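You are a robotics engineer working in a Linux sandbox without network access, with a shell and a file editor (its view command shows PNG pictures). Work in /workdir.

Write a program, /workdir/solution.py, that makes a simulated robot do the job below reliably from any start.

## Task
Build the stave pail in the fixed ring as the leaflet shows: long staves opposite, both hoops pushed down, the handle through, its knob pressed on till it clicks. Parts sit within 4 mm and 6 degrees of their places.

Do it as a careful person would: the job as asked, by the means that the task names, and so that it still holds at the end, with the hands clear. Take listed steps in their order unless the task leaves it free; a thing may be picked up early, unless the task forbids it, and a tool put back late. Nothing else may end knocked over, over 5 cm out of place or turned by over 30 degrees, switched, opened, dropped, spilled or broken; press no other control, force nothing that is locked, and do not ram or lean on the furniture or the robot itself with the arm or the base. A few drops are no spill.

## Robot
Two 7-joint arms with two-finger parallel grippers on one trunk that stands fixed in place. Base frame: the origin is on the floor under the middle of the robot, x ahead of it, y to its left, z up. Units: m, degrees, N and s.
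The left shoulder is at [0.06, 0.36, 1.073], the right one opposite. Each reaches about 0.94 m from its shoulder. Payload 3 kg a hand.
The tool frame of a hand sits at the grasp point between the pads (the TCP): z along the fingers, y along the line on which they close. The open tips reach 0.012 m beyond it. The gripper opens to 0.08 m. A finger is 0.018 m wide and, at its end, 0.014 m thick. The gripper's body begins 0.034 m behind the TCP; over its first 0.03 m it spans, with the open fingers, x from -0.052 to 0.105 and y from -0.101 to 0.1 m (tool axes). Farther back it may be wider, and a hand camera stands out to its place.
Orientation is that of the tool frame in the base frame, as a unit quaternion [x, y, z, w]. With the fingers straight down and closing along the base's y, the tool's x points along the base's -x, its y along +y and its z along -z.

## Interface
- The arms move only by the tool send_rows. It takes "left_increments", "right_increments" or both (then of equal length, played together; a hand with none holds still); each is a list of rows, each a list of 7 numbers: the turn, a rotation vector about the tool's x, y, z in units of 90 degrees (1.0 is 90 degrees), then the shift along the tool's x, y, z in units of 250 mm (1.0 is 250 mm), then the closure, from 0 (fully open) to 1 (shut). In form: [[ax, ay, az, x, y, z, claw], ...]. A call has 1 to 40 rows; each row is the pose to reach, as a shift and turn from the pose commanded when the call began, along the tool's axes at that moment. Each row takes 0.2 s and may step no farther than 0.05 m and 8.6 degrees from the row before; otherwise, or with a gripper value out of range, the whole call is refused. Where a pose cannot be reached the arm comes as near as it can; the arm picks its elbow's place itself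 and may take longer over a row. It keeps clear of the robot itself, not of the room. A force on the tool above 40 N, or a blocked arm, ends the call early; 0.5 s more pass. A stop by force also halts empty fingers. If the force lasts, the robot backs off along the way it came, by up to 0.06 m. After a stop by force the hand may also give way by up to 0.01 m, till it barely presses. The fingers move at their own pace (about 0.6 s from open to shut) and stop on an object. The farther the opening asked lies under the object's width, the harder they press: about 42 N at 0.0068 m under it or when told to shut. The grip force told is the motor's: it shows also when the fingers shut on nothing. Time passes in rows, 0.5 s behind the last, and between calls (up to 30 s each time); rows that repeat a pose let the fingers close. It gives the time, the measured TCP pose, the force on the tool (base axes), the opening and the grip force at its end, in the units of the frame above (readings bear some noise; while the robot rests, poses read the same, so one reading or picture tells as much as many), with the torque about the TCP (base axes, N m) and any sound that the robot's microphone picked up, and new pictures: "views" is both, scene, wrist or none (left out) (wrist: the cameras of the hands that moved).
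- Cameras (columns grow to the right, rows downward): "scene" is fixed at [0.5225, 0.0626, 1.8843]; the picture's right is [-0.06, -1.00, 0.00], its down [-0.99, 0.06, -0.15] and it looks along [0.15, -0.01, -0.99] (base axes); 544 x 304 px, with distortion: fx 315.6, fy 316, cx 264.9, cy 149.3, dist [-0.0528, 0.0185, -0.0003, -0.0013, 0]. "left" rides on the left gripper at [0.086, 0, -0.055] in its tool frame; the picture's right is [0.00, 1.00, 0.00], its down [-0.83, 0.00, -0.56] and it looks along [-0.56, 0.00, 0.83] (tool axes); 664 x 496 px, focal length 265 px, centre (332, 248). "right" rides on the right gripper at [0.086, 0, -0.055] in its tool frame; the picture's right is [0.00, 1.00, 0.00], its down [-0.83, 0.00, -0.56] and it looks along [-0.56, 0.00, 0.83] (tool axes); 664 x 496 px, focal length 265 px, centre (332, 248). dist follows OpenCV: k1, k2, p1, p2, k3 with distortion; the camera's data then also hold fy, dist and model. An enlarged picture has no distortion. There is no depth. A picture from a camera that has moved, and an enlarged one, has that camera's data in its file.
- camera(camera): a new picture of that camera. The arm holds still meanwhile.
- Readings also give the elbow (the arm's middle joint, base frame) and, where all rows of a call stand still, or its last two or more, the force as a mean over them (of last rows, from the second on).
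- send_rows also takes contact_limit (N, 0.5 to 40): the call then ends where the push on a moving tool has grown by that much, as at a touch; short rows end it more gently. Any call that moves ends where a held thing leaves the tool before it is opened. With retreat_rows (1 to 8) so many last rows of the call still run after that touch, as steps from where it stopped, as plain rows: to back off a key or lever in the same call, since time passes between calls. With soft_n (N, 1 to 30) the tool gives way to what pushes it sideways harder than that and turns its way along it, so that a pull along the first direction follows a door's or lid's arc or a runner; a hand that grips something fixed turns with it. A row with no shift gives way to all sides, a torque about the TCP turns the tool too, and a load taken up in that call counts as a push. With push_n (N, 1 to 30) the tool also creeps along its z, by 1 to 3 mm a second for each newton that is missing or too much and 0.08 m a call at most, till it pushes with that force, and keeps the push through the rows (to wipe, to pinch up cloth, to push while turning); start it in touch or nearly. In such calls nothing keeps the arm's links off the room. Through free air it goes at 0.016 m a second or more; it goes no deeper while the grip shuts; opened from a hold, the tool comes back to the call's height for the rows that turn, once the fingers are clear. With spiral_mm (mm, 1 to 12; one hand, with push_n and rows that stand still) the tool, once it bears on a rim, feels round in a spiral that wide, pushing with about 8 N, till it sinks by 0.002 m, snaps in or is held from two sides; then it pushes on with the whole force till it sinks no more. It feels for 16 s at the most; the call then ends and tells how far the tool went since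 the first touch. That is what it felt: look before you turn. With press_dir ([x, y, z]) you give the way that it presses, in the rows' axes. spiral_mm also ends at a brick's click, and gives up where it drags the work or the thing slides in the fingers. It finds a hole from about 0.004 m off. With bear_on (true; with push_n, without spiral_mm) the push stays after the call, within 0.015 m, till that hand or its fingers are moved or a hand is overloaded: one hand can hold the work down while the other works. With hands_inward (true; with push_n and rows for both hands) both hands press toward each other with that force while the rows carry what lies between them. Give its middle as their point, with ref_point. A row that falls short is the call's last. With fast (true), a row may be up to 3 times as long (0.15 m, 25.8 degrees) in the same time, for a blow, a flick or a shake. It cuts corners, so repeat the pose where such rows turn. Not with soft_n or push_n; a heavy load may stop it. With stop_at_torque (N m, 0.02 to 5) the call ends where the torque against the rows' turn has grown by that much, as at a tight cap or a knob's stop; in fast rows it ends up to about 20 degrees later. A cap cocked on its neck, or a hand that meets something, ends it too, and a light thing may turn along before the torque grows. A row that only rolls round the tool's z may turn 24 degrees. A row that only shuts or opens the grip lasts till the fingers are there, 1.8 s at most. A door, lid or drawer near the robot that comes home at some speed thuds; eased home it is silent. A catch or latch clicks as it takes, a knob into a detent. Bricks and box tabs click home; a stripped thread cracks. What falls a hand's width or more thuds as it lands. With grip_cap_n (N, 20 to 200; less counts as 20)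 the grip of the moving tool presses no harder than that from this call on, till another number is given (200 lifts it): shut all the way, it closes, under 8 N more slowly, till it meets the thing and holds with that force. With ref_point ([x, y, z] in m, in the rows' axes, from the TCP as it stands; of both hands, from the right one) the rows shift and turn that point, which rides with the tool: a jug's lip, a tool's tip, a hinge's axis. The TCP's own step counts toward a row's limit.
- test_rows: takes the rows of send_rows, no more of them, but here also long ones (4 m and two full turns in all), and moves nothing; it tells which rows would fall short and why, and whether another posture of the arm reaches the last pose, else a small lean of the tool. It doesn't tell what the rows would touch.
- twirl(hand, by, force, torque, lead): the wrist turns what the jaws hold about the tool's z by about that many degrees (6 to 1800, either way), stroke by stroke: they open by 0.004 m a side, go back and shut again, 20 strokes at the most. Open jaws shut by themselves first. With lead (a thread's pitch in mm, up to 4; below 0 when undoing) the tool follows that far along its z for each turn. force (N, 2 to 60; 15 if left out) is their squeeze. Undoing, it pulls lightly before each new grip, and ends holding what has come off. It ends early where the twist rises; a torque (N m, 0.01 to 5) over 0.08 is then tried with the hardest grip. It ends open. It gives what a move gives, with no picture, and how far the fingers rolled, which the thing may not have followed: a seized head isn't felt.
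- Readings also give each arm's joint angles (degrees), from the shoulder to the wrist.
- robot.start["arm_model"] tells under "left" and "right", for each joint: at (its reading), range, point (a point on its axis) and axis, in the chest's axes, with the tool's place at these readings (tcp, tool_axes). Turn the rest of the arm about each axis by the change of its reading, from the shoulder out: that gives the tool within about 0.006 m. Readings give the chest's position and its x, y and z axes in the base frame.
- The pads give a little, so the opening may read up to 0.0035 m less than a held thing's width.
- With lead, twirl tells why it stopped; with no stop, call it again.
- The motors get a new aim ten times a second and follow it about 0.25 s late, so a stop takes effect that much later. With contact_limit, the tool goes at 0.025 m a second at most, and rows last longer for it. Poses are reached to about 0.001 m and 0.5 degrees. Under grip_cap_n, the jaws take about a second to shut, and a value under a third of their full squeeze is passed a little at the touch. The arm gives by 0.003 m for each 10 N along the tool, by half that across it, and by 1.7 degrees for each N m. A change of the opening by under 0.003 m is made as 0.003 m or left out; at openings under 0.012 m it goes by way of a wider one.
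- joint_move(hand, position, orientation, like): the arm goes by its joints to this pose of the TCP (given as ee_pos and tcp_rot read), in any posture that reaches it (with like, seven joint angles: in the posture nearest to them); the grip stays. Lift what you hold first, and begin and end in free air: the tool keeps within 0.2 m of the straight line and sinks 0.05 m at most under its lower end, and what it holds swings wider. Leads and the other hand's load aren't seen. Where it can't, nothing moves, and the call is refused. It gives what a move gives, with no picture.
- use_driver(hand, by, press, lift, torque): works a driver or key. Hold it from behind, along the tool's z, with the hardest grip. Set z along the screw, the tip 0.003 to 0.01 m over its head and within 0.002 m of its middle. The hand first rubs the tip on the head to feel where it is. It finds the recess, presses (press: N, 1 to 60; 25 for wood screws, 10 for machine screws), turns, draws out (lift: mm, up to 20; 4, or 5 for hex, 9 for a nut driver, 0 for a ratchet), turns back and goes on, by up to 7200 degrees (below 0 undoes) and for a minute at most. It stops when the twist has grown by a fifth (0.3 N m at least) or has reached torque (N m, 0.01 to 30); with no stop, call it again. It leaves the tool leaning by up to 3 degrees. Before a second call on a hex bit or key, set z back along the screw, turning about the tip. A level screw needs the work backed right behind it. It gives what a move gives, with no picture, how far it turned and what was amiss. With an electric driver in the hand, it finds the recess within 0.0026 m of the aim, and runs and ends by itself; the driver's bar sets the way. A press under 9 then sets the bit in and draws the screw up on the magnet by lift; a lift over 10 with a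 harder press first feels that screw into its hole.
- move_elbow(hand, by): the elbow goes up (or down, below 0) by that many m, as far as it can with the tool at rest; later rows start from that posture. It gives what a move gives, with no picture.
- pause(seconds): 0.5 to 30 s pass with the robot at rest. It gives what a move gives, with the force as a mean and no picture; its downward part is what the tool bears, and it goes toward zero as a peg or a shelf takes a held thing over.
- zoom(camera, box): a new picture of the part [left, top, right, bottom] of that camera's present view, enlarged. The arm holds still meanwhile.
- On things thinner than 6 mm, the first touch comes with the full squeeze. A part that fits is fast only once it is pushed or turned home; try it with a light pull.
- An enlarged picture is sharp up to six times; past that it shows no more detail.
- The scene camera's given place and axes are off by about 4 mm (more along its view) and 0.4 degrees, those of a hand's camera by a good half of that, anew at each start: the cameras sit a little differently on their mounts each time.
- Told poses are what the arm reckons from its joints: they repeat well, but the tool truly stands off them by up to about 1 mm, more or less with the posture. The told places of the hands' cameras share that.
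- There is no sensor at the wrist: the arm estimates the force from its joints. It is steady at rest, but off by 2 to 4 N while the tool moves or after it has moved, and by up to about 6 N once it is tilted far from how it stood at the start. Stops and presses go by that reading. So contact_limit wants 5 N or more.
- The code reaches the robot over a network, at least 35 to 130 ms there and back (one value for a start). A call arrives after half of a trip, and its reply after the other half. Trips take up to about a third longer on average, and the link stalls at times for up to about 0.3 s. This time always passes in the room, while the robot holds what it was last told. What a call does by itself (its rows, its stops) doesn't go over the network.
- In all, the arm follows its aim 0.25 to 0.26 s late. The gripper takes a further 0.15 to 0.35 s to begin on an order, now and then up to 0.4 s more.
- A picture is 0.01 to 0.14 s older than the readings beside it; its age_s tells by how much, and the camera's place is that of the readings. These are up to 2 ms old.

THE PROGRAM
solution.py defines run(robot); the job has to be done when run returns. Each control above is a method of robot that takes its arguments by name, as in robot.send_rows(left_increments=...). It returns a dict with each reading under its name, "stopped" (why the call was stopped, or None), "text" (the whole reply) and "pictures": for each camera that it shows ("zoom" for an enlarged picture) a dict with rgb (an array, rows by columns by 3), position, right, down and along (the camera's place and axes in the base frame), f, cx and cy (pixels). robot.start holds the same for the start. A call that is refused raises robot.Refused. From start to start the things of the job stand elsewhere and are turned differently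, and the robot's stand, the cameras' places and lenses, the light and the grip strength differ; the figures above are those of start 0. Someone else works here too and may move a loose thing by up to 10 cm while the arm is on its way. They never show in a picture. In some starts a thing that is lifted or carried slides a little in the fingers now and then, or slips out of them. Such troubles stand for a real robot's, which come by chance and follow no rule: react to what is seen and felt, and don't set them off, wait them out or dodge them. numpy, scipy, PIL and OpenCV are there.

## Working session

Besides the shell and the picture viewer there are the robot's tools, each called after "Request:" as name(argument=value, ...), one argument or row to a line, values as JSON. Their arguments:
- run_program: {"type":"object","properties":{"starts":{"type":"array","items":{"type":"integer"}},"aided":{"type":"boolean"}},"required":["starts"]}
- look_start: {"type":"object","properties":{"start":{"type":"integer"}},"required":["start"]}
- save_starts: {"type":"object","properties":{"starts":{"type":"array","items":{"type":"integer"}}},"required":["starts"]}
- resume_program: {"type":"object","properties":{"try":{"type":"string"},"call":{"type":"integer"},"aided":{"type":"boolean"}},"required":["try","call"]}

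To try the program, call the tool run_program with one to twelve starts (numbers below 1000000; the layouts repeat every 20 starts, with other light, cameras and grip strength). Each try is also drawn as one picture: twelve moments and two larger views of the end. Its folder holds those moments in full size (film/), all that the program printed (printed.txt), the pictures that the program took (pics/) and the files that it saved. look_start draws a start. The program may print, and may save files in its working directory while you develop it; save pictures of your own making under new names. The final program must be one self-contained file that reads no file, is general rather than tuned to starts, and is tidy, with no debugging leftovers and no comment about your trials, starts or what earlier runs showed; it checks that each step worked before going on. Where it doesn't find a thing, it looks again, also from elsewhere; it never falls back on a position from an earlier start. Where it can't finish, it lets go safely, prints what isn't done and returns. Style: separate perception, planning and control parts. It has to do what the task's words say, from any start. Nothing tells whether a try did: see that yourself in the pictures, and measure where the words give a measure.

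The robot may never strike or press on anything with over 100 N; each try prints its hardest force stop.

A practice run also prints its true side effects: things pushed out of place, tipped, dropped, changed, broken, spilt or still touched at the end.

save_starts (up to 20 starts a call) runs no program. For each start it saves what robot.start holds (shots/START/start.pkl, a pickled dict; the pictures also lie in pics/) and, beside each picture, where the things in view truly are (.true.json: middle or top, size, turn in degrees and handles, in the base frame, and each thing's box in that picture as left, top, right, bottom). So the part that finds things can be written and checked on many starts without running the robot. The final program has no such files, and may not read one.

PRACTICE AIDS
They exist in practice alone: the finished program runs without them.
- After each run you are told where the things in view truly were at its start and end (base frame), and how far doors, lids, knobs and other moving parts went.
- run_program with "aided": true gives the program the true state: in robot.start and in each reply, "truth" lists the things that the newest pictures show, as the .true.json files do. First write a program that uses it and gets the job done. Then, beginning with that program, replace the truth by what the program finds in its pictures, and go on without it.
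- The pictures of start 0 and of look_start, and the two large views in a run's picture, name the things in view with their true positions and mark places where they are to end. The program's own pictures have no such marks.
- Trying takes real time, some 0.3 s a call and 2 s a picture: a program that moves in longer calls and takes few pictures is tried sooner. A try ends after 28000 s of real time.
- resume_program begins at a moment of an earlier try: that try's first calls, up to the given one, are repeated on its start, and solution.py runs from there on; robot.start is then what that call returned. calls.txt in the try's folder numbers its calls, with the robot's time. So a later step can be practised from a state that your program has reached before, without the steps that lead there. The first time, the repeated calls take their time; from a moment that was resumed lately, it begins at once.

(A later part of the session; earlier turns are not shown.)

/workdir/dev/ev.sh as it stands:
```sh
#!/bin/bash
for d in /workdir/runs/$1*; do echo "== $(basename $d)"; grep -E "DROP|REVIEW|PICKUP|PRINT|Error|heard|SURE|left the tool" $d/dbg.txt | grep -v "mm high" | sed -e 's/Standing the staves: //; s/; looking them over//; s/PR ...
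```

```bash
cd /workdir; cat dev/src/30_views.py dev/src/31_finding.py
```

```text
# ======================================================================================
# Perception: laying shapes over the edges in pictures
# ======================================================================================

def camera_pose(picture):
    """The camera's told pose: x to the picture's right, y downward, z along the view."""
    return pose(picture["position"], frame(picture["along"], np.array(picture["down"])))


def sampled(image, pixels):
    """The image's channels at (column, row) places of shape (n, m, 2); zero outside it."""
    pixels = np.asarray(pixels, np.float32)
    return np.concatenate([cv2.remap(image, part, None, cv2.INTER_LINEAR)
                           for part in np.array_split(pixels, len(pixels) // 30000 + 1)])


class View:
    """A picture with its camera's pose, and the fingers in front of the lens if there are any."""

    def __init__(self, picture, camera, fingers=None):
        rgb = np.ascontiguousarray(picture["rgb"], np.uint8)
        self.focal = np.array([picture["f"], picture.get("fy", picture["f"])])
        self.centre = np.array([picture["cx"], picture["cy"]]) - 0.5
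        if np.any(picture.get("dist", 0)):
            matrix = np.vstack([np.column_stack([np.diag(self.focal), self.centre]), Z])
            rgb = cv2.undistort(rgb, matrix, np.array(picture["dist"]))
        self.size = np.array(rgb.shape[1::-1])
        self.pose, self.fingers = camera, fingers
        self.lab = cv2.cvtColor(rgb.astype(np.float32) / 255, cv2.COLOR_RGB2Lab)
        smooth = cv2.GaussianBlur(self.lab, (0, 0), 1.0)
        self.slopes = [cv2.Sobel(smooth, -1, dx, 1 - dx, scale=1 / 8) for dx in (1, 0)]
        self._grains = {}

    def project(self, points):
        """The pixels of points, and the size of a pixel there."""
        local = inward(self.pose, points)
        depths = np.maximum(local[..., 2:], 0.01)
        return self.centre + self.focal * local[..., :2] / depths, depths[..., 0] / self.focal[0]

    def shows(self, points, others=()):
        """Which points lie in the picture with nothing in front of them."""
        pixels = self.project(points)[0]
        seen = np.all((pixels > 3) & (pixels < self.size - 4), axis=1)
        blockers = [(body, -2e-4) for body in others]
        if self.fingers:
            seen &= (inward(self.pose, points) @ [0, 1, -0.8]) < 0
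            blockers.append((self.fingers, 0.001))
        eye = self.pose[:3, 3]
        for body, growth in blockers:
            ahead = body.middle - eye
            near = seen & (np.linalg.norm(np.cross(unit(points - eye), ahead), axis=1)
                           < body.shape.radius + 0.004)
            if near.any():
                seen[near] = ~body.shape.hides(inward(body.pose, eye),
                                               inward(body.pose, points[near]), growth)
        return seen

    def edges_of(self, body, others=()):
        """The indices of the body's edge samples that should show here."""
        shape = body.shape
        rays = unit(inward(body.pose, self.pose[:3, 3]) - shape.points)
        facing = dot(shape.normals, rays[:, None]) > 0
        showing = (facing[:, 0] != facing[:, 1]) | (shape.sharp & facing.all(axis=1))
        indices = np.flatnonzero(showing & (np.abs(dot(rays, shape.tangents)) < 0.97))
        return indices[self.shows(outward(body.pose, shape.points[indices]), [body, *others])]

    def normals_of(self, body, indices):
        """The pixels of edge samples, the directions across the edges, and the pixel size."""
        points = outward(body.pose, body.shape.points[indices])
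        pixels, scales = self.project(points)
        ahead = self.project(points + 1e-4 * body.shape.tangents[indices] @ body.pose[:3, :3].T)[0]
        return pixels, unit(ahead - pixels)[:, ::-1] * [1, -1], scales

    def tint(self):
        """The colours with their brightness taken out."""
        return cv2.GaussianBlur(self.lab[..., 1:] / (self.lab[..., :1] + 16), (0, 0), 0.7)

    def foreground(self, table_tint):
        """From 0 where the picture has the table's colour to 1 where it has another."""
        along = self.tint() @ unit(table_tint).astype(np.float32) / np.linalg.norm(table_tint)
        return np.clip((0.65 - along) / 0.3, 0, 1).astype(np.float32)

    def grain(self, blur):
        """How clearly the edges run one way, as a vector at twice their angle."""
        level = round(math.log2(blur) * 2)
        if level not in self._grains:
            across, down = self.slopes
            xx, yy, xy = dot(across, across), dot(down, down), dot(across, down)
            grain = np.dstack([xx - yy, 2 * xy]) / (xx + yy + 2.5 ** 2)[..., None]
            self._grains[level] = cv2.GaussianBlur(grain, (0, 0), 2 ** (level / 2))
        return self._grains[level]

    def match(self, body, others, reach):
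        """For the body's showing edge samples, the picture's likeliest edge within reach."""
        indices = self.edges_of(body, others)
        if not len(indices):
            return Matches(self, *(np.zeros(s) for s in ((0, 3), (0, 2), (0, 2), 0, 0, 0)))
        pixels, normals, scales = self.normals_of(body, indices)
        reaches = np.maximum(reach / scales, 1.5)[:, None]
        offsets = span(reaches.max() + 1, 0.5)
        places = pixels[:, None] + offsets[:, None] * normals[:, None]
        across, down = (sampled(slope, places) for slope in self.slopes)
        nx, ny = normals.T[..., None, None]
        strengths = (np.linalg.norm(across * nx + down * ny, axis=2)
                     - 0.7 * np.linalg.norm(down * nx - across * ny, axis=2))
        before, middle, after = strengths[:, :-2], strengths[:, 1:-1], strengths[:, 2:]
        offsets = offsets[1:-1]
        peaks = (middle >= before) & (middle > after) & (middle > 0.5) & (np.abs(offsets) <= reaches)
        merits = peaks * np.sqrt(np.maximum(middle, 0)) * np.exp(-(offsets / reaches) ** 2)
        best = np.arange(len(indices)), merits.argmax(axis=1)
        bend = np.minimum(before[best] - 2 * middle[best] + after[best], -1e-6)
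        found = offsets[best[1]] + np.clip(0.25 * (before[best] - after[best]) / bend, -0.25, 0.25)
        weights = peaks[best] * middle[best] ** 2 / (middle[best] ** 2 + 1.5 ** 2)
        return Matches(self, body.shape.points[indices], pixels + found[:, None] * normals,
                       normals, scales, weights, body.shape.votes[indices])


@dataclass
class Matches:
    """Points of a shape, with the edges in a view that they should lie on."""
    view: View
    points: np.ndarray
    pixels: np.ndarray
    normals: np.ndarray
    scales: np.ndarray
    weights: np.ndarray
    votes: np.ndarray

    def misses(self, body_pose):
        """How far the points lie beside their edges, in metres, with the shape at that pose."""
        pixels = self.view.project(outward(body_pose, self.points))[0]
        return dot(pixels - self.pixels, self.normals) * self.scales


def search(views, body, shifts, step, others=(), samples=90):
    """How well the edges in the views bear the body out, for each shift of it: -1 to 1."""
    total, count = np.zeros(len(shifts)), 0
    centred = Body(body.shape, shifted(body.pose, shifts.mean(axis=0)))
    for view in views:
        indices = view.edges_of(centred, others)
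        indices = indices[::len(indices) // samples + 1]
        if len(indices) < 8:
            continue
        _, normals, scales = view.normals_of(centred, indices)
        doubled = np.column_stack([normals[:, 0] ** 2 - normals[:, 1] ** 2, 2 * normals.prod(axis=1)])
        grain = view.grain(max(0.4 * step / scales.mean(), 0.5))
        points = outward(body.pose, body.shape.points[indices])
        votes = body.shape.votes[indices] / body.shape.votes.mean()
        total += dot(sampled(grain, view.project(points + shifts[:, None])[0]), doubled) @ votes
        count += votes.sum()
    return total / max(count, 0.3 * samples)


def align(pairs_at, slack, others, reach):
    """The parameters that lay bodies best over their views.

    pairs_at(parameters) lists (view, body) pairs. The parameters are expected to be zero,
    give or take their slack.
    """
    slack = np.asarray(slack, float)
    free = np.diag(slack)[:, slack > 0]
    state = np.zeros(free.shape[1])
    for width in np.maximum(reach * np.array([1, 1, 0.6, 0.4, 0.25, 0.15]), 0.0007):
        matches = [view.match(body, others, width) for view, body in pairs_at(free @ state)]
        weights = np.concatenate([m.weights * m.votes for m in matches])
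        noise = np.maximum(np.concatenate([m.scales for m in matches]) * 0.6, 0.3 * width)

        def misses(trial):
            return np.concatenate([m.misses(body.pose) for m, (_, body)
                                   in zip(matches, pairs_at(free @ trial))]) / noise

        errors = misses(state)
        slopes = np.array([misses(state + 0.01 * d) - errors for d in np.eye(len(state))]) / 0.01
        step = np.zeros(len(state))
        for _ in range(4):
            trust = 0.6 * weights / (1 + (errors + step @ slopes) ** 2)
            step = -np.linalg.solve((slopes * trust) @ slopes.T + np.eye(len(state)),
                                    slopes @ (trust * errors) + state)
        state += step
    return free @ state


def fit(views, body, slack, others=(), pivot=None, reach=0.003):
    """The body where the views show it. The slack is in its own axes, in metres and degrees."""
    pivot = body.shape.middle if pivot is None else pivot

    def moved(change):
        return Body(body.shape, twisted(body.pose, change, pivot))

    return moved(align(lambda change: [(view, moved(change)) for view in views],
                       np.r_[slack[:3], np.radians(slack[3:])], others, reach))


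def support(views, body, others=()):
    """The share of the body's showing edges that the views bear out."""
    matches = [view.match(body, others, 0.0007) for view in views]
    return sum(m.weights @ m.votes for m in matches) / max(sum(m.votes.sum() for m in matches), 20)


# ======================================================================================
# Perception: finding the parts
# ======================================================================================

WORK_AREA = np.array([(0.5, -0.5), (1.1, 0.7)])
TABLE_HEIGHTS = np.arange(0.64, 0.86, 0.015)
MAP_CELL = 0.002
LEAST_SUPPORT, FAIR_SUPPORT, GOOD_SUPPORT = 0.35, 0.55, 0.75


def work_area_points(height):
    low, high = WORK_AREA
    xs, ys = (np.arange(a, b, MAP_CELL) for a, b in zip(low, high))
    return grid(xs, ys, [height]).reshape(len(xs), len(ys), 3)


def measure_table_tint(view):
    """The colour that most of the work area has."""
    points = work_area_points(TABLE_HEIGHTS.mean())[::8, ::8].reshape(-1, 3)
    tints = sampled(view.tint(), view.project(points[view.shows(points)])[0][None])[0]
    neighbours = (np.linalg.norm(tints[:, None] - tints[::10], axis=2) < 0.08).sum(axis=0)
    return np.median(tints[np.linalg.norm(tints - tints[::10][neighbours.argmax()], axis=1) < 0.15], axis=0)


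def footprints(view, table_tint, variants, count=3, known=()):
    """The places where one of the variants would cover the table as the view shows it covered.

    The variants are bodies with their middles over the origin. The best comes first, and what
    lies in or behind known bodies is left out.
    """
    foreground, maps, found = view.foreground(table_tint), {}, []
    for body in variants:
        height = round(body.middle[2], 3)
        if height not in maps:
            points = work_area_points(height)
            maps[height] = points, sampled(foreground - 0.3, view.project(points)[0])
        points, cover = maps[height]
        steps = span(body.shape.radius + 0.014, MAP_CELL)
        distances = body.distance(grid(steps, steps, [height])).reshape(len(steps), -1)
        inside, around = distances < 0.0008, (distances > 0.004) & (distances < 0.012)
        scores = cv2.filter2D(cover, -1, (inside / inside.sum() - around / around.sum()).astype(np.float32),
                              borderType=cv2.BORDER_CONSTANT)
        peaks = (scores == cv2.dilate(scores, np.ones((11, 11)))) & (scores > 0.12)
        found += [(score, Body(body.shape, shifted(body.pose, point * [1, 1, 0])))
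                  for score, point in zip(scores[peaks], points[peaks])]
    best = []
    for _, body in sorted(found, key=lambda item: -item[0]):
        if (all(np.linalg.norm((body.middle - other.middle)[:2]) > 0.03 for other in best)
                and all(body.distance(other.cloud).min() > -0.004 for other in known)
                and view.shows(body.middle[None], known)[0]):
            best.append(body)
            if len(best) == count:
                break
    return best


def centred(shape, axes, height, over=(0, 0)):
    """The shape, so turned, with its middle at that height over a place."""
    return Body(shape, pose(np.r_[over[:2], height] - axes @ shape.middle, axes))


def best_fit(views, variants, shifts, step, slack, others=(), pivot=None, tries=2):
    """The best supported body among the shifted variants, fitted, and its support."""
    rough = []
    for body in variants:
        scores = search(views, body, shifts, step, others)
        rough.append((scores.max(), Body(body.shape, shifted(body.pose, shifts[scores.argmax()]))))
    fitted = [fit(views, body, slack, others, pivot, reach=1.2 * step)
              for _, body in sorted(rough, key=lambda item: -item[0])[:tries]]
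    return max(((body, support(views, body, others)) for body in fitted), key=lambda item: item[1])


def level_shifts(reach, step):
    return grid(span(reach, step), span(reach, step), [0])


def upright_pail(matrix):
    """The pail's frame, turned by whole staves so that its x points most nearly ahead."""
    return pose(matrix[:3, 3], turn(Z, wrapped(azimuth(matrix[:3, 0]), period=STAVE_SPAN)))


def find_pail(view, table_tint):
    """The pail's frame from one wide view, or None."""
    discs = [centred(RING_DISC, np.eye(3), height - RING_FOOT) for height in TABLE_HEIGHTS]
    for disc in footprints(view, table_tint, discs):
        ray = unit(disc.middle - view.pose[:3, 3])
        shifts = (level_shifts(0.009, 0.003)[:, None] + span(0.04, 0.008)[:, None] * ray).reshape(-1, 3)
        turned = [Body(BOTTOM, disc.pose @ pose(axes=turn(Z, yaw))) for yaw in np.arange(0, STAVE_SPAN, 4)]
        bottom, _ = best_fit([view], turned, shifts, 0.003, [0.01, 0.01, 0.02, 0, 0, 3], tries=4)
        ring = Body(RING, bottom.pose)
        if support([view], bottom, [ring]) > 0.5 and support([view], ring, [bottom]) > 0.35:
            return upright_pail(bottom.pose)
    return None


def calibrate(views, pail):
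    """The pail's frame and the camera's correction, from views of the bottom from all round."""
    def pairs_at(change):
        correction, frame_now = twisted(np.eye(4), change[6:12]), twisted(pail, change[:6])
        return [(view, Body(BOTTOM, view.pose @ inverse(view.pose @ correction) @ shifted(frame_now, own)))
                for view, own in zip(views, change[12:].reshape(-1, 3))]

    slack = ([0.008] * 3 + [0, 0, 0.04] + [0.002, 0.002, 0.004] + [0.005] * 3 + [0.0004] * 3 * len(views))
    change = align(pairs_at, slack, [Body(RING, pail)], 0.008)
    if np.median([support([view], body, [Body(RING, body.pose)]) for view, body in pairs_at(change)]) < 0.6:
        raise Trouble("the views of the bottom do not agree")
    return twisted(pail, change[:6]), twisted(np.eye(4), change[6:12])


def find_rack(view, table_tint, pail):
    """The rack from one wide view, or None."""
    height = pail[2, 3] + RING_FOOT + RACK_HEIGHT / 2
    boxes = [centred(RACK, turn(Z, yaw), height) for yaw in range(-45, 45, 5)]
    return next(iter(footprints(view, table_tint, boxes, 1, [Body(RING, pail), Body(BOTTOM, pail)])), None)


def paleness(views, stave, shifts):
    """How pale the views show a short stave's top, for each shift of it: 0 to 1."""
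    top = outward(stave.pose, grid([mid_wall(SHORT_HEIGHT)], span(0.012, 0.006), [SHORT_HEIGHT]))
    return np.mean([sampled(view.lab[..., 0], view.project(top + shifts[:, None])[0]).min(axis=1)
                    for view in views], axis=0) / 100


def find_racked_staves(views, rack):
    """The ten staves, which all face one way, as views from above show them."""
    tiles = level_shifts(0.12, 0.06) + rack.pose[:3, 3] * [1, 1, 0]
    shifts = level_shifts(0.03, 0.002)
    places = (tiles[:, None] + shifts).reshape(-1, 3)

    def peaks(shape, yaw, count, others):
        stave = centred(shape, turn(Z, yaw), rack.pose[2, 3] + RACK_FLOOR + shape.middle[2])
        all_but_the_tops = Body(RACK, shifted(rack.pose, (2 * shape.middle[2] - 0.07) * Z))
        scores = np.concatenate([search(views, stave, tile + shifts, 0.002, [all_but_the_tops, *others], 60)
                                 for tile in tiles])
        if shape is SHORT_STAVE:
            scores += paleness(views, stave, places)
        found, total = list(others), 0.0
        while len(found) < len(others) + count:
            for other in found:
                scores[np.linalg.norm((places - other.middle)[:, :2], axis=1) < 0.04] = -1
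            found.append(Body(shape, shifted(stave.pose, places[scores.argmax()])))
            total += scores.max()
        return total, yaw, found

    _, yaw, shorts = max((peaks(SHORT_STAVE, azimuth(rack.pose[:3, 0]) + way, STAVE_COUNT - 2, [])
                          for way in (0, 90, 180, 270)), key=lambda option: option[0])
    staves = peaks(LONG_STAVE, yaw, 2, shorts)[2]
    for stave in staves:
        others = [rack, *all_but(staves, stave)]
        stave.pose = fit(views, stave, [0.003, 0.003, 0.0003, 0, 0, 2], others).pose
        if support(views, stave, others) < LEAST_SUPPORT:
            raise Trouble("the staves in the rack cannot all be made out")
    return staves


def leaning(place, lean, sway=0.0, shift=(0, 0, 0)):
    """A stave's pose, leaning outward and swaying sideways about its foot by so many degrees."""
    return twisted(place, np.r_[shift, np.radians([sway, lean, 0])], FOOT)


def stance(stave, place):
    """The stave's lean and sway in degrees, and the shift of its foot, as against a place."""
    relative = inverse(place) @ stave.pose
    up = relative[:3, 2]
    return (math.degrees(math.atan2(up[0], up[2])), math.degrees(math.atan2(-up[1], up[2])),
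            outward(relative, FOOT) - FOOT)


def in_row(seen, slot):
    """The pose in the rack that a stave can have, given how it was seen near a slot."""
    lean, _, shift = stance(seen, slot)
    tipped = abs(lean) > 2.5
    return leaning(slot, lean * tipped, 0, shift * [tipped, 1, tipped])


def in_groove(seen, place):
    """The pose in the ring that a stave can have, given how it was seen; None if it stands too high."""
    lean, sway, shift = stance(seen, place)
    return leaning(place, lean, sway, np.clip(shift, -GROOVE_PLAY, GROOVE_PLAY)) if shift[2] < 0.009 else None


def refind_racked(views, shape, place, others, reach):
    """A stave within reach of its place in the rack, where it may slide and lean; or None."""
    variants = [Body(shape, leaning(place, lean)) for lean in np.arange(-14, 12, 1.0)]
    shifts = span(reach, 0.002)[:, None] * place[:3, 1]
    stave, share = best_fit(views, variants, shifts, 0.002, [0.0007, 0.003, 0.0005, 0.3, 2, 2], others, FOOT)
    return stave if share > LEAST_SUPPORT else None


def refind_seated(views, stave, place, others):
    """A stave at its place in the ring, even if it leans or stands high; or None."""
    variants = [Body(stave.shape, leaning(place, lean, sway))
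                for lean in np.arange(-18, 18.1, 1.0) for sway in (-2, 0, 2)]
    shifts = grid([0], span(0.004, 0.002), [0, 0.004, 0.008, 0.012, 0.016]) @ place[:3, :3].T
    slack = [0.001, 0.002, 0.001, 0.7, 2, 1.5]
    expected = fit(views, stave, slack, others, FOOT)
    share = support(views, expected, others)
    if share < GOOD_SUPPORT:
        other, other_share = best_fit(views, variants, shifts, 0.002, slack, others, FOOT, 4)
        if other_share > share + 0.12:
            expected, share = other, other_share
    return expected if share > LEAST_SUPPORT else None


def refind_bottom(views, pail, others):
    """The pose of the bottom, which lies loose in the ring. Each view may be off by a shift of its own."""
    def bottom_at(change):
        return twisted(pail, np.r_[change[:2], 0, 0, 0, change[2]])

    def pairs_at(change):
        return [(view, Body(shape, shifted(matrix, own))) for view, own in zip(views, change[3:].reshape(-1, 3))
                for shape, matrix in ((RING, pail), (BOTTOM, bottom_at(change)))]

    return bottom_at(align(pairs_at, [0.002, 0.002, 0.02] + [0.001] * 3 * len(views), others, 0.003))


def refind_held(views, tool, load, others):
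    """The held body's pose in the tool frame, after it may have slid between the pads; or None."""
    def slid(change):
        return Body(load.shape, twisted(tool, change) @ load.pose)

    def refined(start):
        slack = np.r_[0.002, 0.0005, 0.003, np.radians([1, 2, 1.5])]
        end = start + align(lambda change: [(view, slid(start + change)) for view in views], slack, others, 0.003)
        return support(views, slid(end), others), end

    def likeliest(turns):
        shifts = grid(span(0.008, 0.002), span(0.002, 0.001), span(0.012, 0.002))
        rough = []
        for turned in np.radians(turns):
            scores = search(views, slid(np.r_[0, 0, 0, turned]), shifts @ tool[:3, :3].T, 0.002, others)
            rough.append((scores.max(), np.r_[shifts[scores.argmax()], turned]))
        return [start for _, start in sorted(rough, key=lambda item: -item[0])[:3]]

    slides = [(grid([0], span(12, 1.5), [0]), 0.04)]
    if load.shape is LONG_STAVE:
        slides.append((grid(span(6, 3), span(6, 3), span(6, 3)), 0.09))
    share, best = refined(np.zeros(6))
    for turns, margin in slides:
        other_share, other = max(map(refined, likeliest(turns)), key=lambda item: item[0])
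        if other_share > share + margin:
            share, best = other_share, other
    while (again := refined(best))[0] > share + 0.015:
        share, best = again
    return Body(load.shape, inverse(tool) @ slid(best).pose) if share > LEAST_SUPPORT else None


def resting_poses(shape, table_height):
    """The ways in which a loose part may rest on the table, each with its middle over the origin."""
    def on_its_side(step, heights):
        return [centred(shape, frame(way, np.cross(way, Z)), table_height + height)
                for way in (turn(Z, yaw) @ X for yaw in range(0, 360, step)) for height in heights]

    if shape is HANDLE:
        return on_its_side(5, (0.009, REST_HEIGHT))
    upright = [centred(shape, np.eye(3), table_height + shape.middle[2])]
    return upright + on_its_side(20, (HEAD_RADIUS,)) if shape is KNOB else upright


def refind_resting(views, variants, near, reach, others):
    """The variant that rests within reach of a place, fitted; or None."""
    rough = []
    for variant in variants:
        body = centred(variant.shape, variant.pose[:3, :3], variant.middle[2], near)
        shifts = level_shifts(reach, 0.002)
        scores = search(views, body, shifts, 0.003, others)
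        rough.append((scores.max(), Body(body.shape, shifted(body.pose, shifts[scores.argmax()]))))
    fitted = []
    for _, body in sorted(rough, key=lambda item: -item[0])[:5]:
        upward = np.abs(body.pose[2, :3])
        slack = np.r_[0.003 - 0.002 * upward, 1.0 + 5.0 * upward] * [1, 1, 1, 1, 1, 0]
        body = fit(views, body, slack, others, reach=0.004)
        fitted.append((support(views, body, others), body))
    share, body = max(fitted, key=lambda item: item[0])
    return body if share > LEAST_SUPPORT + 0.1 else None


def clutter(view, table_tint):
    """A function that tells how much of the table is covered at the given points, from 0 to 1."""
    foreground = view.foreground(table_tint)
    return lambda points: sampled(foreground, view.project(points)[0][None]).mean()


def refind_hoop(views, shape, pail, others):
    """A hoop round the pail, even if it has stuck on its way down; or None."""
    seat = hoop_seat(shape, pail)
    tilts = [np.eye(3)] + [turn(turn(Z, yaw) @ X, tilt) for tilt in (3, 6, 10) for yaw in range(0, 360, 30)]
    variants = [Body(shape, seat @ pose(axes=tilt)) for tilt in tilts]
    shifts = grid([0], [0], np.arange(0, LONG_HEIGHT - shape.ledge, 0.002))
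    slack = [0.0015, 0.0015, 0.002, 2, 2, 0]
    seated = fit(views, Body(shape, seat), slack, others)
    share = support(views, seated, others)
    hoop, other_share = best_fit(views, variants, shifts, 0.002, slack, others, tries=4)
    if other_share < share + 0.08:
        hoop, other_share = seated, share
    return hoop if other_share > LEAST_SUPPORT else None


def register(view, landmarks, others):
    """Shifts the view's camera so that it sees the landmarks where they are known to stand.

    Returns that shift.
    """
    def pairs_at(shift):
        return [(view, Body(body.shape, shifted(body.pose, shift))) for body in landmarks]

    shift = align(pairs_at, [0.001] * 3, others, 0.004)
    view.pose = shifted(view.pose, -shift)
    return shift
```

```bash
cd /workdir; cat dev/src/32_strays.py dev/src/73_hoopwork.py dev/src/80_run.py dev/src/42_loose.py
```

```text
# ======================================================================================
# Perception: staves that have fallen
# ======================================================================================

def plate(shape, lengths, widths):
    """Points in a stave's wall at the given shares of its half length and half width."""
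    along, across = grid(lengths, widths).T
    heights = shape.middle[2] * (1 + along)
    return np.column_stack([mid_wall(heights) + 0.001, across * 0.31 * outer_radius(heights, 1), heights])


def overlap(stave, other):
    """Whether two staves would take up the same room."""
    return other.distance(outward(stave.pose, plate(stave.shape, span(0.9, 0.1), span(0.6, 0.3)))).min() < -0.001


def wood_map(view, shape, table_tint, known=()):
    """From -1 to 1, how much each pixel has the colour of such a stave; 0 on known staves and fingers."""
    red, yellow = np.moveaxis(view.tint(), -1, 0)
    if shape is LONG_STAVE:
        likeness = (red - 0.35 * yellow - 0.04) / 0.08
    else:
        lightness = view.lab[..., 0] - 30 * yellow - 150 * np.maximum(red - 0.35 * yellow, 0)
        lightness = lightness * view.foreground(table_tint)
        likeness = cv2.morphologyEx((lightness / np.percentile(lightness, 95) - 0.6) / 0.2,
                                    cv2.MORPH_OPEN, np.ones((5, 5)))
    likeness = np.clip(2 * likeness - 1, -1, 1)
    sides = view.fingers.shape.cloud[:, 1] > 0
    for cloud in (view.fingers.cloud[sides], view.fingers.cloud[~sides], *(body.cloud for body in known)):
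        cv2.fillConvexPoly(likeness, cv2.convexHull(view.project(cloud)[0].astype(np.int32)), 0)
    return likeness


def stray_candidates(views, shape, table_tint, known, region, count):
    """Rough poses at which the views show a plate of the stave's size and colour, the best first."""
    random = np.random.default_rng(0)
    maps = [cv2.GaussianBlur(wood_map(view, shape, table_tint, known), (0, 0), 1.5) for view in views]
    rim = 1 + 0.009 / shape.middle[2]
    inside = plate(shape, span(0.9, 0.3), span(0.7, 0.7))
    outside = np.r_[plate(shape, span(0.8, 0.4), (-1.4, 1.4)), plate(shape, (-rim, rim), span(0.6, 0.6))]
    weights = np.r_[np.full(len(inside), 1 / len(inside)), np.full(len(outside), -0.6 / len(outside))]
    sides = [plate(shape, span(0.8, 0.4), [way]) for way in (-1, 1)] + [plate(shape, [way], span(0.8, 0.4))
                                                                        for way in (-1, 1)]
    points = np.concatenate([inside, outside, *sides]) - shape.middle

    def merits(middles, axes):
        places = (points @ np.swapaxes(axes, 1, 2) + middles[:, None]).astype(np.float32)
        total = 0.0
        for view, wood in zip(views, maps):
            pixels = view.project(places)[0]
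            edges = pixels[:, len(weights):].reshape(len(pixels), len(sides), -1, 2)
            way = unit(edges[:, :, -1] - edges[:, :, 0])
            doubled = np.stack([way[..., 1] ** 2 - way[..., 0] ** 2, -2 * way.prod(axis=-1)], axis=-1)
            grain = sampled(view.grain(2.0), pixels[:, len(weights):]).reshape(edges.shape).mean(axis=2)
            total += sampled(wood, pixels[:, :len(weights)]) @ weights + 2 * dot(grain, doubled).mean(axis=1)
        return total / len(views) - 100 * shortfall(places[:, :len(inside), 2].min(axis=1), region[0, 2])

    cells = grid(*(np.arange(low, high, 0.008) for low, high in region.T))
    standing_out = sum(sampled(cv2.GaussianBlur(wood, (0, 0), 4) - 0.6 * cv2.GaussianBlur(wood, (0, 0), 25),
                               view.project(cells[:, None])[0])[:, 0] for view, wood in zip(views, maps))
    middles = random.choice(cells[np.argsort(-standing_out)[:3000]], 40000)
    normals, lengthwise = random.normal(size=(2, len(middles), 3)) * [[[1, 1, 2]], [[1, 1, 0.6]]]
    lengthwise = unit(lengthwise)
    across = unit(np.cross(lengthwise, normals))
    axes = np.stack([np.cross(across, lengthwise), across, lengthwise], axis=-1)
    for spread, keep in zip(np.geomspace(1, 0.12, 7), (400, 200, 100, 60, 40, 40, 40)):
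        order = np.argsort(-merits(middles, axes))
        best_of_cell = np.unique(np.floor(middles[order] / 0.02), axis=0, return_index=True)[1]
        chosen = np.repeat(order[np.sort(best_of_cell)[:keep]], 8000 // keep)
        noise = spread * random.normal(size=(len(chosen), 6)) * [0.006, 0.006, 0.012, 0.15, 0.15, 0.35]
        noise[::8000 // keep] = 0
        middles = middles[chosen] + np.einsum("nij,nj->ni", axes[chosen], noise[:, :3])
        axes = axes[chosen] @ Rotation.from_rotvec(noise[:, 3:]).as_matrix()
    found = []
    for index in np.argsort(-merits(middles, axes)):
        if len(found) < count and all(np.linalg.norm(middles[index] - other.middle) > 0.025
                                      for other in found + known):
            found.append(centred(shape, axes[index], middles[index, 2], middles[index]))
    return found


def refit_stray(views, stave, others):
    """The support for a stave that lies about so, but perhaps the other way round, and that stave."""
    def refitted(degrees):
        body = Body(stave.shape, twisted(stave.pose, np.r_[0, 0, 0, np.radians(degrees)], stave.shape.middle))
        for reach in (0.005, 0.002):
            body = fit(views, body, [0.003, 0.003, 0.003, 3, 3, 8], others, reach=reach)
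        return support(views, body, others), body

    flips, share = [0 * X, 180 * X, 180 * Y, 180 * Z], 0.0
    for turns in (flips, [-20 * Z, 20 * Z], flips):
        share, stave = max([(share, stave), *map(refitted, turns)], key=lambda item: item[0])
        if share < LEAST_SUPPORT:
            break
    return share, stave


def find_stray(views, shape, table_tint, staves, fixtures, region):
    """A stave that lies anyhow within the region and is none of the known staves; or None."""
    found = [refit_stray(views, rough, staves + fixtures)
             for rough in stray_candidates(views, shape, table_tint, staves, region, 5)]
    for share, stave in sorted(found, key=lambda item: -item[0]):
        if (share > FAIR_SUPPORT and stave.cloud[:, 2].min() > region[0, 2] - 0.007
                and not any(overlap(stave, other) for other in staves)):
            return stave
    return None


# ======================================================================================
# The job: the hoops
# ======================================================================================

class HoopWork:
    """Lays a hoop over the staves and pushes it down to its ledge."""

    WIDTHS = (0.001, 0.005)

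    def __init__(self, shop, shape):
        self.shop, self.shape = shop, shape
        self.hoop = None

    def run(self):
        shop = self.shop
        shop.park(shop.right)
        self.lay_on(shop.left)
        self.hoop = Body(self.shape, hoop_seat(self.shape, shop.pail))
        shop.fitted.append(self.hoop)
        self.measure(shop.left)
        for _ in range(3):
            self.push(shop.left, range(100, 181, 5))
            self.push(shop.right, range(260, 179, -5))
            self.measure(shop.right)
            height = inward(shop.pail, self.hoop.pose[:3, 3])[2] - self.shape.ledge
            if height < 0.0022 and angle(self.hoop.pose[:3, 2], Z) < 2:
                return
            print(f"The hoop is still {1000 * height:.0f} mm above its ledge")
        raise Trouble("the hoop does not go down")

    def lay_on(self, arm):
        shop = self.shop
        goals = hoop_goals(self.shape, centre_of_tops(shop.seated, shop.pail))
        for _ in range(ATTEMPTS):
            shop.fetch(arm, self.shape, hoop_grips, goals, HOOP_OPENING, self.WIDTHS)
            try:
                self.lower(arm, goals)
                return
            except Trouble as trouble:
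                print(f"Laying a hoop on: {trouble}")
                shop.put_back(arm, HOOP_OPENING)
        raise Trouble("the hoop could not be laid on")

    def lower(self, arm, goals):
        """The inner finger cannot follow below the short staves' tops, so the hoop is let go there."""
        shop = self.shop
        above, low = shop.choose_goal(arm, goals, LET_GO_OPENING)
        shop.travel(arm, arm.holding(above))
        shop.check_load(arm)
        arm.settle(arm.holding(above))
        arm.move(arm.holding(shifted(low, 0.02 * Z)), 0.008)
        shop.check_load(arm)
        end = arm.holding(low)
        end[2, 3] += shop.pail[2, 3] + SHORT_HEIGHT + 0.002 - finger_corners(end, LET_GO_OPENING)[:, 2].min()
        arm.settle(shifted(end, 0.018 * Z))
        if arm.feel(line(arm.tool, end, 0.003)):
            raise Trouble("it catches on the staves")
        arm.grip(LET_GO_OPENING)
        arm.load = None

    def measure(self, arm):
        shop, views = self.shop, []
        around = cloud_of(shop.seated + shop.base)
        for view in shop.views_of(arm, outward(shop.pail, 0.07 * Z), 0.27, ((1.2, 0), (1, 0.8), (1, -0.8)), around):
            views.append(view)
            seen = refind_hoop(views, self.shape, shop.pail, shop.bodies(self.hoop))
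            if seen:
                self.hoop.pose = seen.pose
                return
        raise Trouble("the hoop cannot be seen on the pail")

    def push(self, arm, bearings):
        """Presses on the hoop's rim with the shut fingertips."""
        shop = self.shop
        shop.park(shop.other(arm))
        touch = plan_hoop_push(arm.kinematics, self.shape, shop.pail, bearings, shop.obstacles(arm))
        rim = self.hoop.cloud[:, 2].max() - (shop.pail[2, 3] + self.shape.ledge + self.shape.height)
        start = shifted(touch, (max(rim, 0) + 0.006) * Z)
        hover = shop.hover_over(arm, start, 0.0)
        shop.travel(arm, hover, 0.0)
        arm.move(start, 0.01)
        arm.settle(start)
        arm.feel(line(arm.tool, shifted(touch, -0.003 * Z), 0.0015), 12)
        arm.move(start, 0.005)
        arm.move(hover, 0.01)


# ======================================================================================
# The job from start to end
# ======================================================================================

def steps_of(shop):
    """The steps in the leaflet's order, each with its name."""
    staves, handle = StaveWork(shop), HandleWork(shop)
    return [("finding the parts", shop.survey),
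            ("standing the staves in the ring", staves.run),
            ("fitting the broad hoop", HoopWork(shop, BROAD_HOOP).run),
            ("fitting the narrow hoop", HoopWork(shop, NARROW_HOOP).run),
            ("setting the staves straight", lambda: staves.inspect(shop.right, 0.0025)),
            ("putting the handle through", handle.put_through),
            ("pressing the knob on", handle.fit_knob),
            ("checking the staves", lambda: staves.inspect(shop.left, 0.0025)),
            ("checking the handle", handle.check)]


def run(robot):
    shop = Workshop(robot)
    steps = steps_of(shop)
    try:
        while steps:
            steps[0][1]()
            steps.pop(0)
    except (Trouble, robot.Refused) as trouble:
        print(f"Stopping: {trouble}. Not done: {', '.join(name for name, _ in steps)}.")
    else:
        print("The pail is built.")
    shop.leave()
# ======================================================================================
# Planning: fingertip touches, and grips on the hoops, the handle and the knob
# ======================================================================================

HOOP_OPENING, ROUND_OPENING = 0.024, 0.04
GUARD_GAP, GUARD_PUSH = 0.009, 0.0035


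@dataclass
class Option:
    """A pose to choose from, and what speaks against it."""
    cost: float
    pose: np.ndarray


def cheapest(options):
    return min(options, key=lambda option: option.cost, default=Option(math.inf, None))


def awkwardness(kinematics, tools, opening, obstacles):
    """How hard a row of poses is to reach and how near the hand comes to obstacles, as a length."""
    tools = np.array(tools)
    return (shortfall(kinematics.spare(tools), 0.015).sum() + 10 * strain(kinematics, tools).sum()
            + 0.02 * shortfall(kinematics.ease(tools), 0.5).sum()
            + 10 * np.linalg.norm(shortfall(kinematics.gaps(tools, opening, obstacles), 0.015) ** 2))


def finger_corners(tool, opening):
    return outward(tool, np.concatenate([grid(*box.T) for box in finger_boxes(opening)]))


def plan_guard(kinematics, stave, place, obstacles):
    """Two poses of the shut fingertips: just off a long stave's inner face, and on it once it is upright."""
    tips = finger_corners(np.eye(4), 0.0)
    tips = tips[tips[:, 2] > 0]
    upright, present = outward(place, LONG_STAVE.cloud), stave.cloud
    obstacles = obstacles[np.linalg.norm(obstacles - outward(place, LONG_HEIGHT * Z), axis=1) < 0.35]
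    options = []
    for height, bearing, dip, roll in itertools.product((0.14, 0.178), range(-70, 71, 10), range(30, 61, 5),
                                                        range(0, 360, 15)):
        axes = turn(Z, bearing) @ turn(Y, 90 + dip) @ turn(Z, roll)
        spot = np.array([inner_radius(height), 0, height])
        touch = place @ pose(spot - max(tips @ axes.T, key=lambda tip: tip @ STAVE_OUT), axes)
        tipped = max(spot[0] - inward(place, outward(stave.pose, spot))[0], 0)
        aloof = shifted(touch, -(GUARD_GAP + tipped) * place[:3, 0])
        tools = np.array([touch, aloof, backed(aloof, 0.03), backed(aloof, 0.06)])
        if (kinematics.ease(tools).min() > 0.3 and kinematics.spare(tools).min() > 0.006
                and hand_distance(touch, 0.0, upright).min() > -0.0005
                and hand_distance(aloof, 0.0, present).min() > GUARD_GAP / 2):
            far = upright[np.linalg.norm(upright - outward(place, spot), axis=1) > 0.04]
            gap = kinematics.gaps(tools, 0.0, np.concatenate([obstacles, far])).min()
            if gap > 0.005:
                options.append(Option(1e-5 * abs(bearing) - min(gap, 0.025), np.array([aloof, touch])))
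    return cheapest(options)


def plan_bottom_touch(kinematics, place, obstacles):
    """The pose at which the shut fingertips rest on the bottom, beside an empty place."""
    tips = finger_corners(np.eye(4), 0.0)
    options = []
    for inset, bearing, tilt, roll in itertools.product((0.008, 0.03, 0.07), range(-180, 180, 15),
                                                        range(0, 61, 10), range(0, 360, 90)):
        axes = turn(Z, bearing) @ turn(Y, tilt) @ DOWN @ turn(Z, roll)
        spot = np.array([BOTTOM_APOTHEM - inset, 0, BOTTOM_THICKNESS]) - FINGERTIP * axes[:, 2]
        spot[2] = BOTTOM_THICKNESS - (tips @ axes.T)[:, 2].min()
        tool = place @ pose(spot, axes)
        tools = np.array([tool, backed(tool, 0.04), backed(tool, 0.08)])
        if kinematics.ease(tools).min() > 0.3 and outward(tool, PALM_BOXES.reshape(-1, 3))[:, 2].min() > place[2, 3]:
            gap = kinematics.gaps(tools, 0.0, obstacles).min()
            if gap > 0.003:
                options.append(Option(5e-5 * tilt - min(gap, 0.015), tool))
    return cheapest(options)


def hoop_grips(hoop):
    """Tool poses with the pads on the hoop's wall."""
    shape = hoop.shape
    for bearing, side, slant in itertools.product(range(0, 360, 10), (-1, 1), range(-24, 25, 6)):
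        radial = turn(Z, bearing) @ X
        axes = frame(turn(radial, slant) @ -Z, side * radial)
        tips = shape.wall_radius * radial + 0.4 * shape.height * Z
        yield Option(3e-4 * abs(slant), hoop.pose @ pose(tips - FINGERTIP * axes[:, 2], axes))


def round_grips(body, table_height):
    """Tool poses with the pads on the knob or on the handle's head, and none ahead of its front."""
    front, best_slant = (ROD_LENGTH, 45) if body.shape is HANDLE else (0.001, 0)
    axis = body.pose[:3, 2]
    bearings = range(0, 360, 10) if axis[2] > 0.7 else (azimuth(axis) - 90, azimuth(axis) + 90)
    hand = hand_cloud(ROUND_OPENING)
    for bearing, slant in itertools.product(bearings, range(-50, 51, 5)):
        across = turn(Z, bearing) @ X
        tool = pose(outward(body.pose, (front + 0.008) * Z), frame(turn(across, slant) @ -Z, across))
        ahead = front + 0.002 - inward(body.pose, finger_corners(tool, ROUND_OPENING))[:, 2].min()
        tool = shifted(tool, max(ahead, 0) * axis)
        sunk = table_height + 0.003 - outward(tool, hand)[:, 2].min()
        if tool[:3, 2] @ axis < 0.05 and sunk < 0.008:
            facing_away = body.shape is HANDLE and tool[2, 0] < 0
            yield Option(2e-4 * abs(abs(slant) - best_slant) + 0.01 * facing_away,
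                         shifted(tool, max(sunk, 0) * Z))


def plan_transfer(kinematics, body, grips, goals, opening, obstacles, covered):
    """The grip, in the body's frame, that suits it both where it rests and at one of its goals."""
    def at_source(grip):
        tips = finger_corners(grip.pose, opening)
        tips = tips[tips[:, 2] < tips[:, 2].min() + 0.012] * [1, 1, 0] + body.middle * Z
        return (grip.cost + 0.02 * covered(tips)
                + awkwardness(kinematics, [grip.pose, shifted(grip.pose, 0.06 * Z)], opening, obstacles))

    grips = [grip for grip in grips if kinematics.spare(grip.pose) > 0.003]
    options = []
    for cost, grip in sorted(((at_source(grip), grip) for grip in grips), key=lambda item: item[0])[:12]:
        own = inverse(body.pose) @ grip.pose
        options.append(Option(cost + plan_goal(kinematics, grip.pose, own, goals, opening, obstacles).cost, own))
    if not options:
        raise Trouble("it lies out of reach")
    return cheapest(options).pose


def plan_goal(kinematics, tool, grip, goals, opening, obstacles):
    """The easiest goal for a body that the tool holds. A goal is a row of poses, by which the body arrives."""
    twist = kinematics.wrist_angles(tool)[0]

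    def cost(tools):
        camera_below = max(-tools[-1][2, 0], 0)
        return (1e-5 * abs(kinematics.wrist_angles(tools[0])[0] - twist) + 0.005 * camera_below
                + awkwardness(kinematics, tools, opening, obstacles))

    return cheapest(Option(cost(goal @ grip), goal) for goal in goals if kinematics.spare(goal @ grip).min() > 0)


def centre_of_tops(staves, pail):
    """The pail's frame, shifted to the middle of the circle on which the short staves end."""
    top = [outer_radius(SHORT_HEIGHT), 0, SHORT_HEIGHT]
    tops = inward(pail, [outward(stave.pose, top) for stave in staves])[:, :2]
    a, b, _ = np.linalg.lstsq(np.column_stack([2 * tops, np.ones(len(tops))]), dot(tops, tops), rcond=None)[0]
    return pail @ pose((a, b, 0))


def hoop_goals(shape, centre):
    """A hoop's poses above the long staves, and round the tops of the short ones."""
    heights = (LONG_HEIGHT + 0.025, SHORT_HEIGHT - 0.4 * shape.height + 0.005)
    return np.array([[centre @ pose(height * Z, turn(Z, yaw)) for height in heights]
                     for yaw in range(0, 360, 10)])


def rolled_goals(origin, axis, run_up):
    """Poses with their z along an axis, first drawn back along it and then at the origin, in every roll."""
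    level = frame(axis, np.cross(axis, Z))
    return np.array([[pose(origin + back * axis, level @ turn(Z, roll)) for back in (run_up, 0)]
                     for roll in range(-180, 180, 10)])


def plan_hoop_push(kinematics, shape, pail, bearings, obstacles):
    """The pose at which the shut fingertips touch the rim of a hoop that is all the way down.

    The first of the bearings round the pail is the one most wanted.
    """
    top = shape.ledge + shape.height
    wall = outer_radius(top, LEDGES.index(shape.ledge) + 1) + 0.0015
    overhang = shape.wall_radius + 0.0011 - wall
    above = obstacles[inward(pail, obstacles)[:, 2] > top + 0.02]
    options = []
    for bearing, side, tilt in itertools.product(bearings, (-1, 1), range(10, 46, 5)):
        axes = frame(turn(Y, tilt) @ -Z, side * Y)
        edge = np.array([wall, 0, top + overhang * math.tan(math.radians(tilt))])
        tips = edge + 0.009 * (turn(Y, tilt) @ X)
        tool = pail @ pose(axes=turn(Z, bearing)) @ pose(tips - FINGERTIP * axes[:, 2], axes)
        if kinematics.spare(tool) > 0.005 and hand_distance(tool, 0.0, above).min() > 0.0035:
            options.append(Option(1e-4 * (abs(bearing - bearings[0]) + tilt)
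                                  + awkwardness(kinematics, [tool, backed(tool, 0.04)], 0.0, above), tool))
    if not options:
        raise Trouble("the hoop cannot be reached with a fingertip")
    return cheapest(options).pose
```

```bash
cd /workdir; dev/ev.sh 068_start83 170; dev/ev.sh 068_start76 170
```

```text
== 068_start83
[224] as it is held, there is no way down to the stave's place
[283] REVIEW racked 8 seated 2 missing 0 0 124
[299] A stave leans; setting it upright
[315] the left arm was stopped: stopped in row 19 (left hand): the force on the tool passed its limit at 42 N (the readings are from after the stop); the commanded pose i
[359] REVIEW racked 8 seated 2 missing 0 0 104
[373] A stave leans; setting it upright
[534]  row 4 (left hand)
[578] REVIEW racked 5 seated 5 missing 0 0 128
[627] as it is held, there is no way down to the stave's place
[704] SURE S [644.8 114.2 765.6] 0.27 ~ [-175.9 10.3 -7.5] tilt 87/89.1
[704] REVIEW racked 5 seated 4 missing 0 1 129
[828] as it is held, there is no way down to the stave's place
[901] REVIEW racked 4 seated 5 missing 0 1 93
[961] as it is held, there is no way down to the stave's place
[1036] SURE S [642.1 109.4 759.2] 0.25 ~ [-165.7 8.5 -14. ] tilt 87/82.9
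[1036] REVIEW racked 3 seated 6 missing 0 1 116
[1138]  row 4 (right hand)
[1199] SURE S [734. -7.5 746. ] 0.82 ~ [-0.8 0.6 -0.2] tilt 95/95.0
[1218] SURE S [645. 114.2 765.8] 0.28 ~ [-120.8 -45.7 -50.4] tilt 0/89.2
[1218] REVIEW racked 0 seated 8 missing 0 1 149
[1228] PICKUP [734. -7.5 746. ] out [ 0.3 -1.5 -9.9] up [-9. 4.2 -0.9] None 3
[1228] a stave is lost or lies where no hand can take it
[1286] SURE S [734.3 -8. 746.3] 0.81 ~ [-0.5 0.1 0.2] tilt 95/94.7
[1301] SURE S [ 766.6 -190. 767.2] 0.31 ~ [ 31.9 -181.9 21. ] tilt 95/98.5
[1301] REVIEW racked 0 seated 8 missing 0 1 142
[1304] PICKUP [734.3 -8. 746.3] out [ 0.2 -1.5 -9.9] up [-9. 4.2 -0.8] None 3
[1304] a stave is lost or lies where no hand can take it
[1366] SURE S [734.5 -8. 746.5] 0.80 ~ [-0.3 0.1 0.4] tilt 95/94.6
[1381] SURE S [ 694.2 -202.6 776.6] 0.38 ~ [ -40.6 -194.4 30.5] tilt 95/89.2
[1381] REVIEW racked 0 seated 8 missing 0 1 155
[1386] PICKUP [734.5 -8. 746.5] out [ 0.2 -1.5 -9.9] up [-9. 4.2 -0.8] None 2
[1386] a stave is lost or lies where no hand can take it
[1445] SURE S [734.4 -8.1 746.5] 0.81 ~ [-0.3 -0. 0.3] tilt 95/94.7
[1445] REVIEW racked 0 seated 8 missing 0 1 129
[1450] PICKUP [734.4 -8.1 746.5] out [ 0.2 -1.5 -9.9] up [-9. 4.2 -0.8] None 2
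[1450] a stave is lost or lies where no hand can take it
[1511] SURE S [734.4 -8.1 746.5] 0.81 ~ [-0.3 -0. 0.3] tilt 95/94.6
[1530] SURE S [644.8 114.1 766.1] 0.23 ~ [-121. -45.7 -50.1] tilt 0/89.0
[1530] REVIEW racked 0 seated 8 missing 0 1 145
[1545] PICKUP [734.4 -8.1 746.5] out [ 0.2 -1.5 -9.9] up [-9. 4.2 -0.8] None 2
[1545] a stave is lost or lies where no hand can take it
[1607] SURE S [734.4 -7.9 746.1] 0.84 ~ [-0.3 0.2 -0.1] tilt 95/94.7
[1607] REVIEW racked 0 seated 8 missing 0 1 132
[1612] PICKUP [734.4 -7.9 746.1] out [ 0.2 -1.5 -9.9] up [-9. 4.2 -0.8] None 2
[1612] a stave is lost or lies where no hand can take it
[1673] SURE S [734.2 -7.9 746.2] 0.82 ~ [-0.5 0.2 0.1] tilt 95/94.9
[1694] SURE S [987.5 86.2 758. ] 0.21 ~ [108.7 10.3 -58.1] tilt 0/93.9
[1694] REVIEW racked 0 seated 8 missing 0 1 154
[1703] PICKUP [734.2 -7.9 746.2] out [ 0.2 -1.5 -9.9] up [-9. 4.2 -0.8] None 2
[1703] a stave is lost or lies where no hand can take it
[1762] SURE S [734.5 -8. 746.2] 0.81 ~ [-0.3 0.1 0.1] tilt 95/94.8
[1762] REVIEW racked 0 seated 8 missing 0 1 133
[1767] PICKUP [734.5 -8. 746.2] out [ 0.2 -1.5 -9.9] up [-9. 4.2 -0.8] None 2
[1767] a stave is lost or lies where no hand can take it
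[1827] SURE S [734.3 -7.9 746. ] 0.84 ~ [-0.5 0.2 -0.2] tilt 95/94.8
[1827] REVIEW racked 0 seated 8 missing 0 1 128
[1832] PICKUP [734.3 -7.9 746. ] out [ 0.2 -1.5 -9.9] up [-9. 4.2 -0.8] None 2
[1832] a stave is lost or lies where no hand can take it
[1893] SURE S [734.5 -8.2 746.2] 0.81 ~ [-0.2 -0.1 0. ] tilt 95/94.6
[1913] SURE S [644.9 106.5 765.7] 0.30 ~ [-120.9 -53.4 -50.5] tilt 0/88.9
[1913] REVIEW racked 0 seated 8 missing 0 1 163
[1922] PICKUP [734.5 -8.2 746.2] out [ 0.2 -1.5 -9.9] up [-9. 4.2 -0.8] None 2
[1922] a stave is lost or lies where no hand can take it
[1983] SURE S [734.4 -7.9 746.2] 0.82 ~ [-0.3 0.2 0.1] tilt 95/94.7
[1983] REVIEW racked 0 seated 8 missing 0 1 134
[1988] PICKUP [734.4 -7.9 746.2] out [ 0.2 -1.5 -9.9] up [-9. 4.2 -0.8] None 2
[1988] a stave is lost or lies where no hand can take it
[2049] SURE S [734.5 -7.9 746. ] 0.83 ~ [-0.2 0.2 -0.2] tilt 95/94.7
[2049] REVIEW racked 0 seated 8 missing 0 1 133
[2059] PICKUP [734.5 -7.9 746. ] out [ 0.2 -1.5 -9.9] up [-9. 4.2 -0.8] None 2
[2059] a stave is lost or lies where no hand can take it
[2059] GAVE UP 1 no further stave gets into the ring
== 068_start76
[103]  row 5 (left hand)
[162] SURE L [955. -83.1 761.7] 0.77 ~ [ 0.6 -0.5 -0.6] tilt 96/95.8
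[162] REVIEW racked 9 seated 0 missing 0 0 189
[167] PICKUP [955. -83.1 761.7] out [ 1. -0.1 9.9] up [ 9.9 1.1 -1. ] ('right', (15.4), 'edge', ([86.1, 0. , 14.9]), ([ 2.8, 2.6, -9.2]), 0.0756) 3
[177]  row 4 (right hand)
[239] SURE L [955.1 -75.9 763.6] 0.50 ~ [ 0.6 -0.3 0.3] tilt 95/105.0
[239] REVIEW racked 9 seated 0 missing 1 0 156
[602] a stave is lost or lies where no hand can take it
[662] SURE L [955.6 -76. 761.8] 0.52 ~ [ 0.2 -0.5 -1.5] tilt 95/103.8
[662] REVIEW racked 0 seated 8 missing 1 1 196
[668] a stave is lost or lies where no hand can take it
[729] SURE L [955.8 -76. 763.1] 0.79 ~ [ 0.4 -0.4 -0.2] tilt 95/95.1
[729] REVIEW racked 0 seated 8 missing 0 1 147
[735] PICKUP [955.8 -76. 763.1] out [ 0.9 -0. 10. ] up [ 9.9 1.3 -0.9] ('right', (1.1), 'edge', ([78.8, 0. , 40.7]), ([ 5.9, 0.9, -8. ]), 0.072) 6
[837] REVIEW racked 1 seated 7 missing 0 2 78
[852]  row 14 (right hand)
[896] REVIEW racked 0 seated 8 missing 1 1 99
[901] a stave is lost or lies where no hand can take it
[942] REVIEW racked 0 seated 8 missing 1 1 99
[952] a stave is lost or lies where no hand can take it
[1012] SURE L [709.7 -10. 776.6] 0.74 ~ [0.3 0.6 0.3] tilt 92/91.1
[1012] REVIEW racked 0 seated 8 missing 0 1 138
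[1017] PICKUP [709.7 -10. 776.6] out [2.4 1.8 9.5] up [-5.5 8.4 -0.2] ('right', (9.5), 'face', ([ 70.3, -20.2, 105. ]), ([ 6.1, -1.2, -7.8]), 0.04) 4
[1024] the fingers did not close on it
[1087] SURE L [722.6 -5.4 768.8] 0.73 ~ [ 0.2 0.2 -0.5] tilt 98/97.9
[1087] REVIEW racked 0 seated 8 missing 0 1 154
[1089] PICKUP [722.6 -5.4 768.8] out [1.9 2.3 9.5] up [-4.2 9. -1.4] ('right', (1.7), 'edge', ([73.2, 0. , 72.5]), ([-2.5, 1.9, -9.5]), 0.07379999999999999) 7
[1207] SURE S [646.7 107.5 767.6] 0.28 ~ [-93.7 -15. -50.7] tilt 0/89.0
[1207] REVIEW racked 1 seated 8 missing 0 1 120
[1259] a stave is lost or lies where no hand can take it
[1305] REVIEW racked 0 seated 9 missing 0 1 88
[1310] a stave is lost or lies where no hand can take it
[1352] REVIEW racked 0 seated 9 missing 0 1 86
[1362] a stave is lost or lies where no hand can take it
[1407] REVIEW racked 0 seated 9 missing 0 1 89
[1412] a stave is lost or lies where no hand can take it
[1412] GAVE UP 1 no further stave gets into the ring
```

```bash
cd /workdir; sed -n '/^\[17[0-9]\]/,$p' runs/068_start83/dbg.txt | awk -F'[][]' '$2<715' | cut -c1-260 | grep -v STATE | head -120
```

```text
(no output)
```

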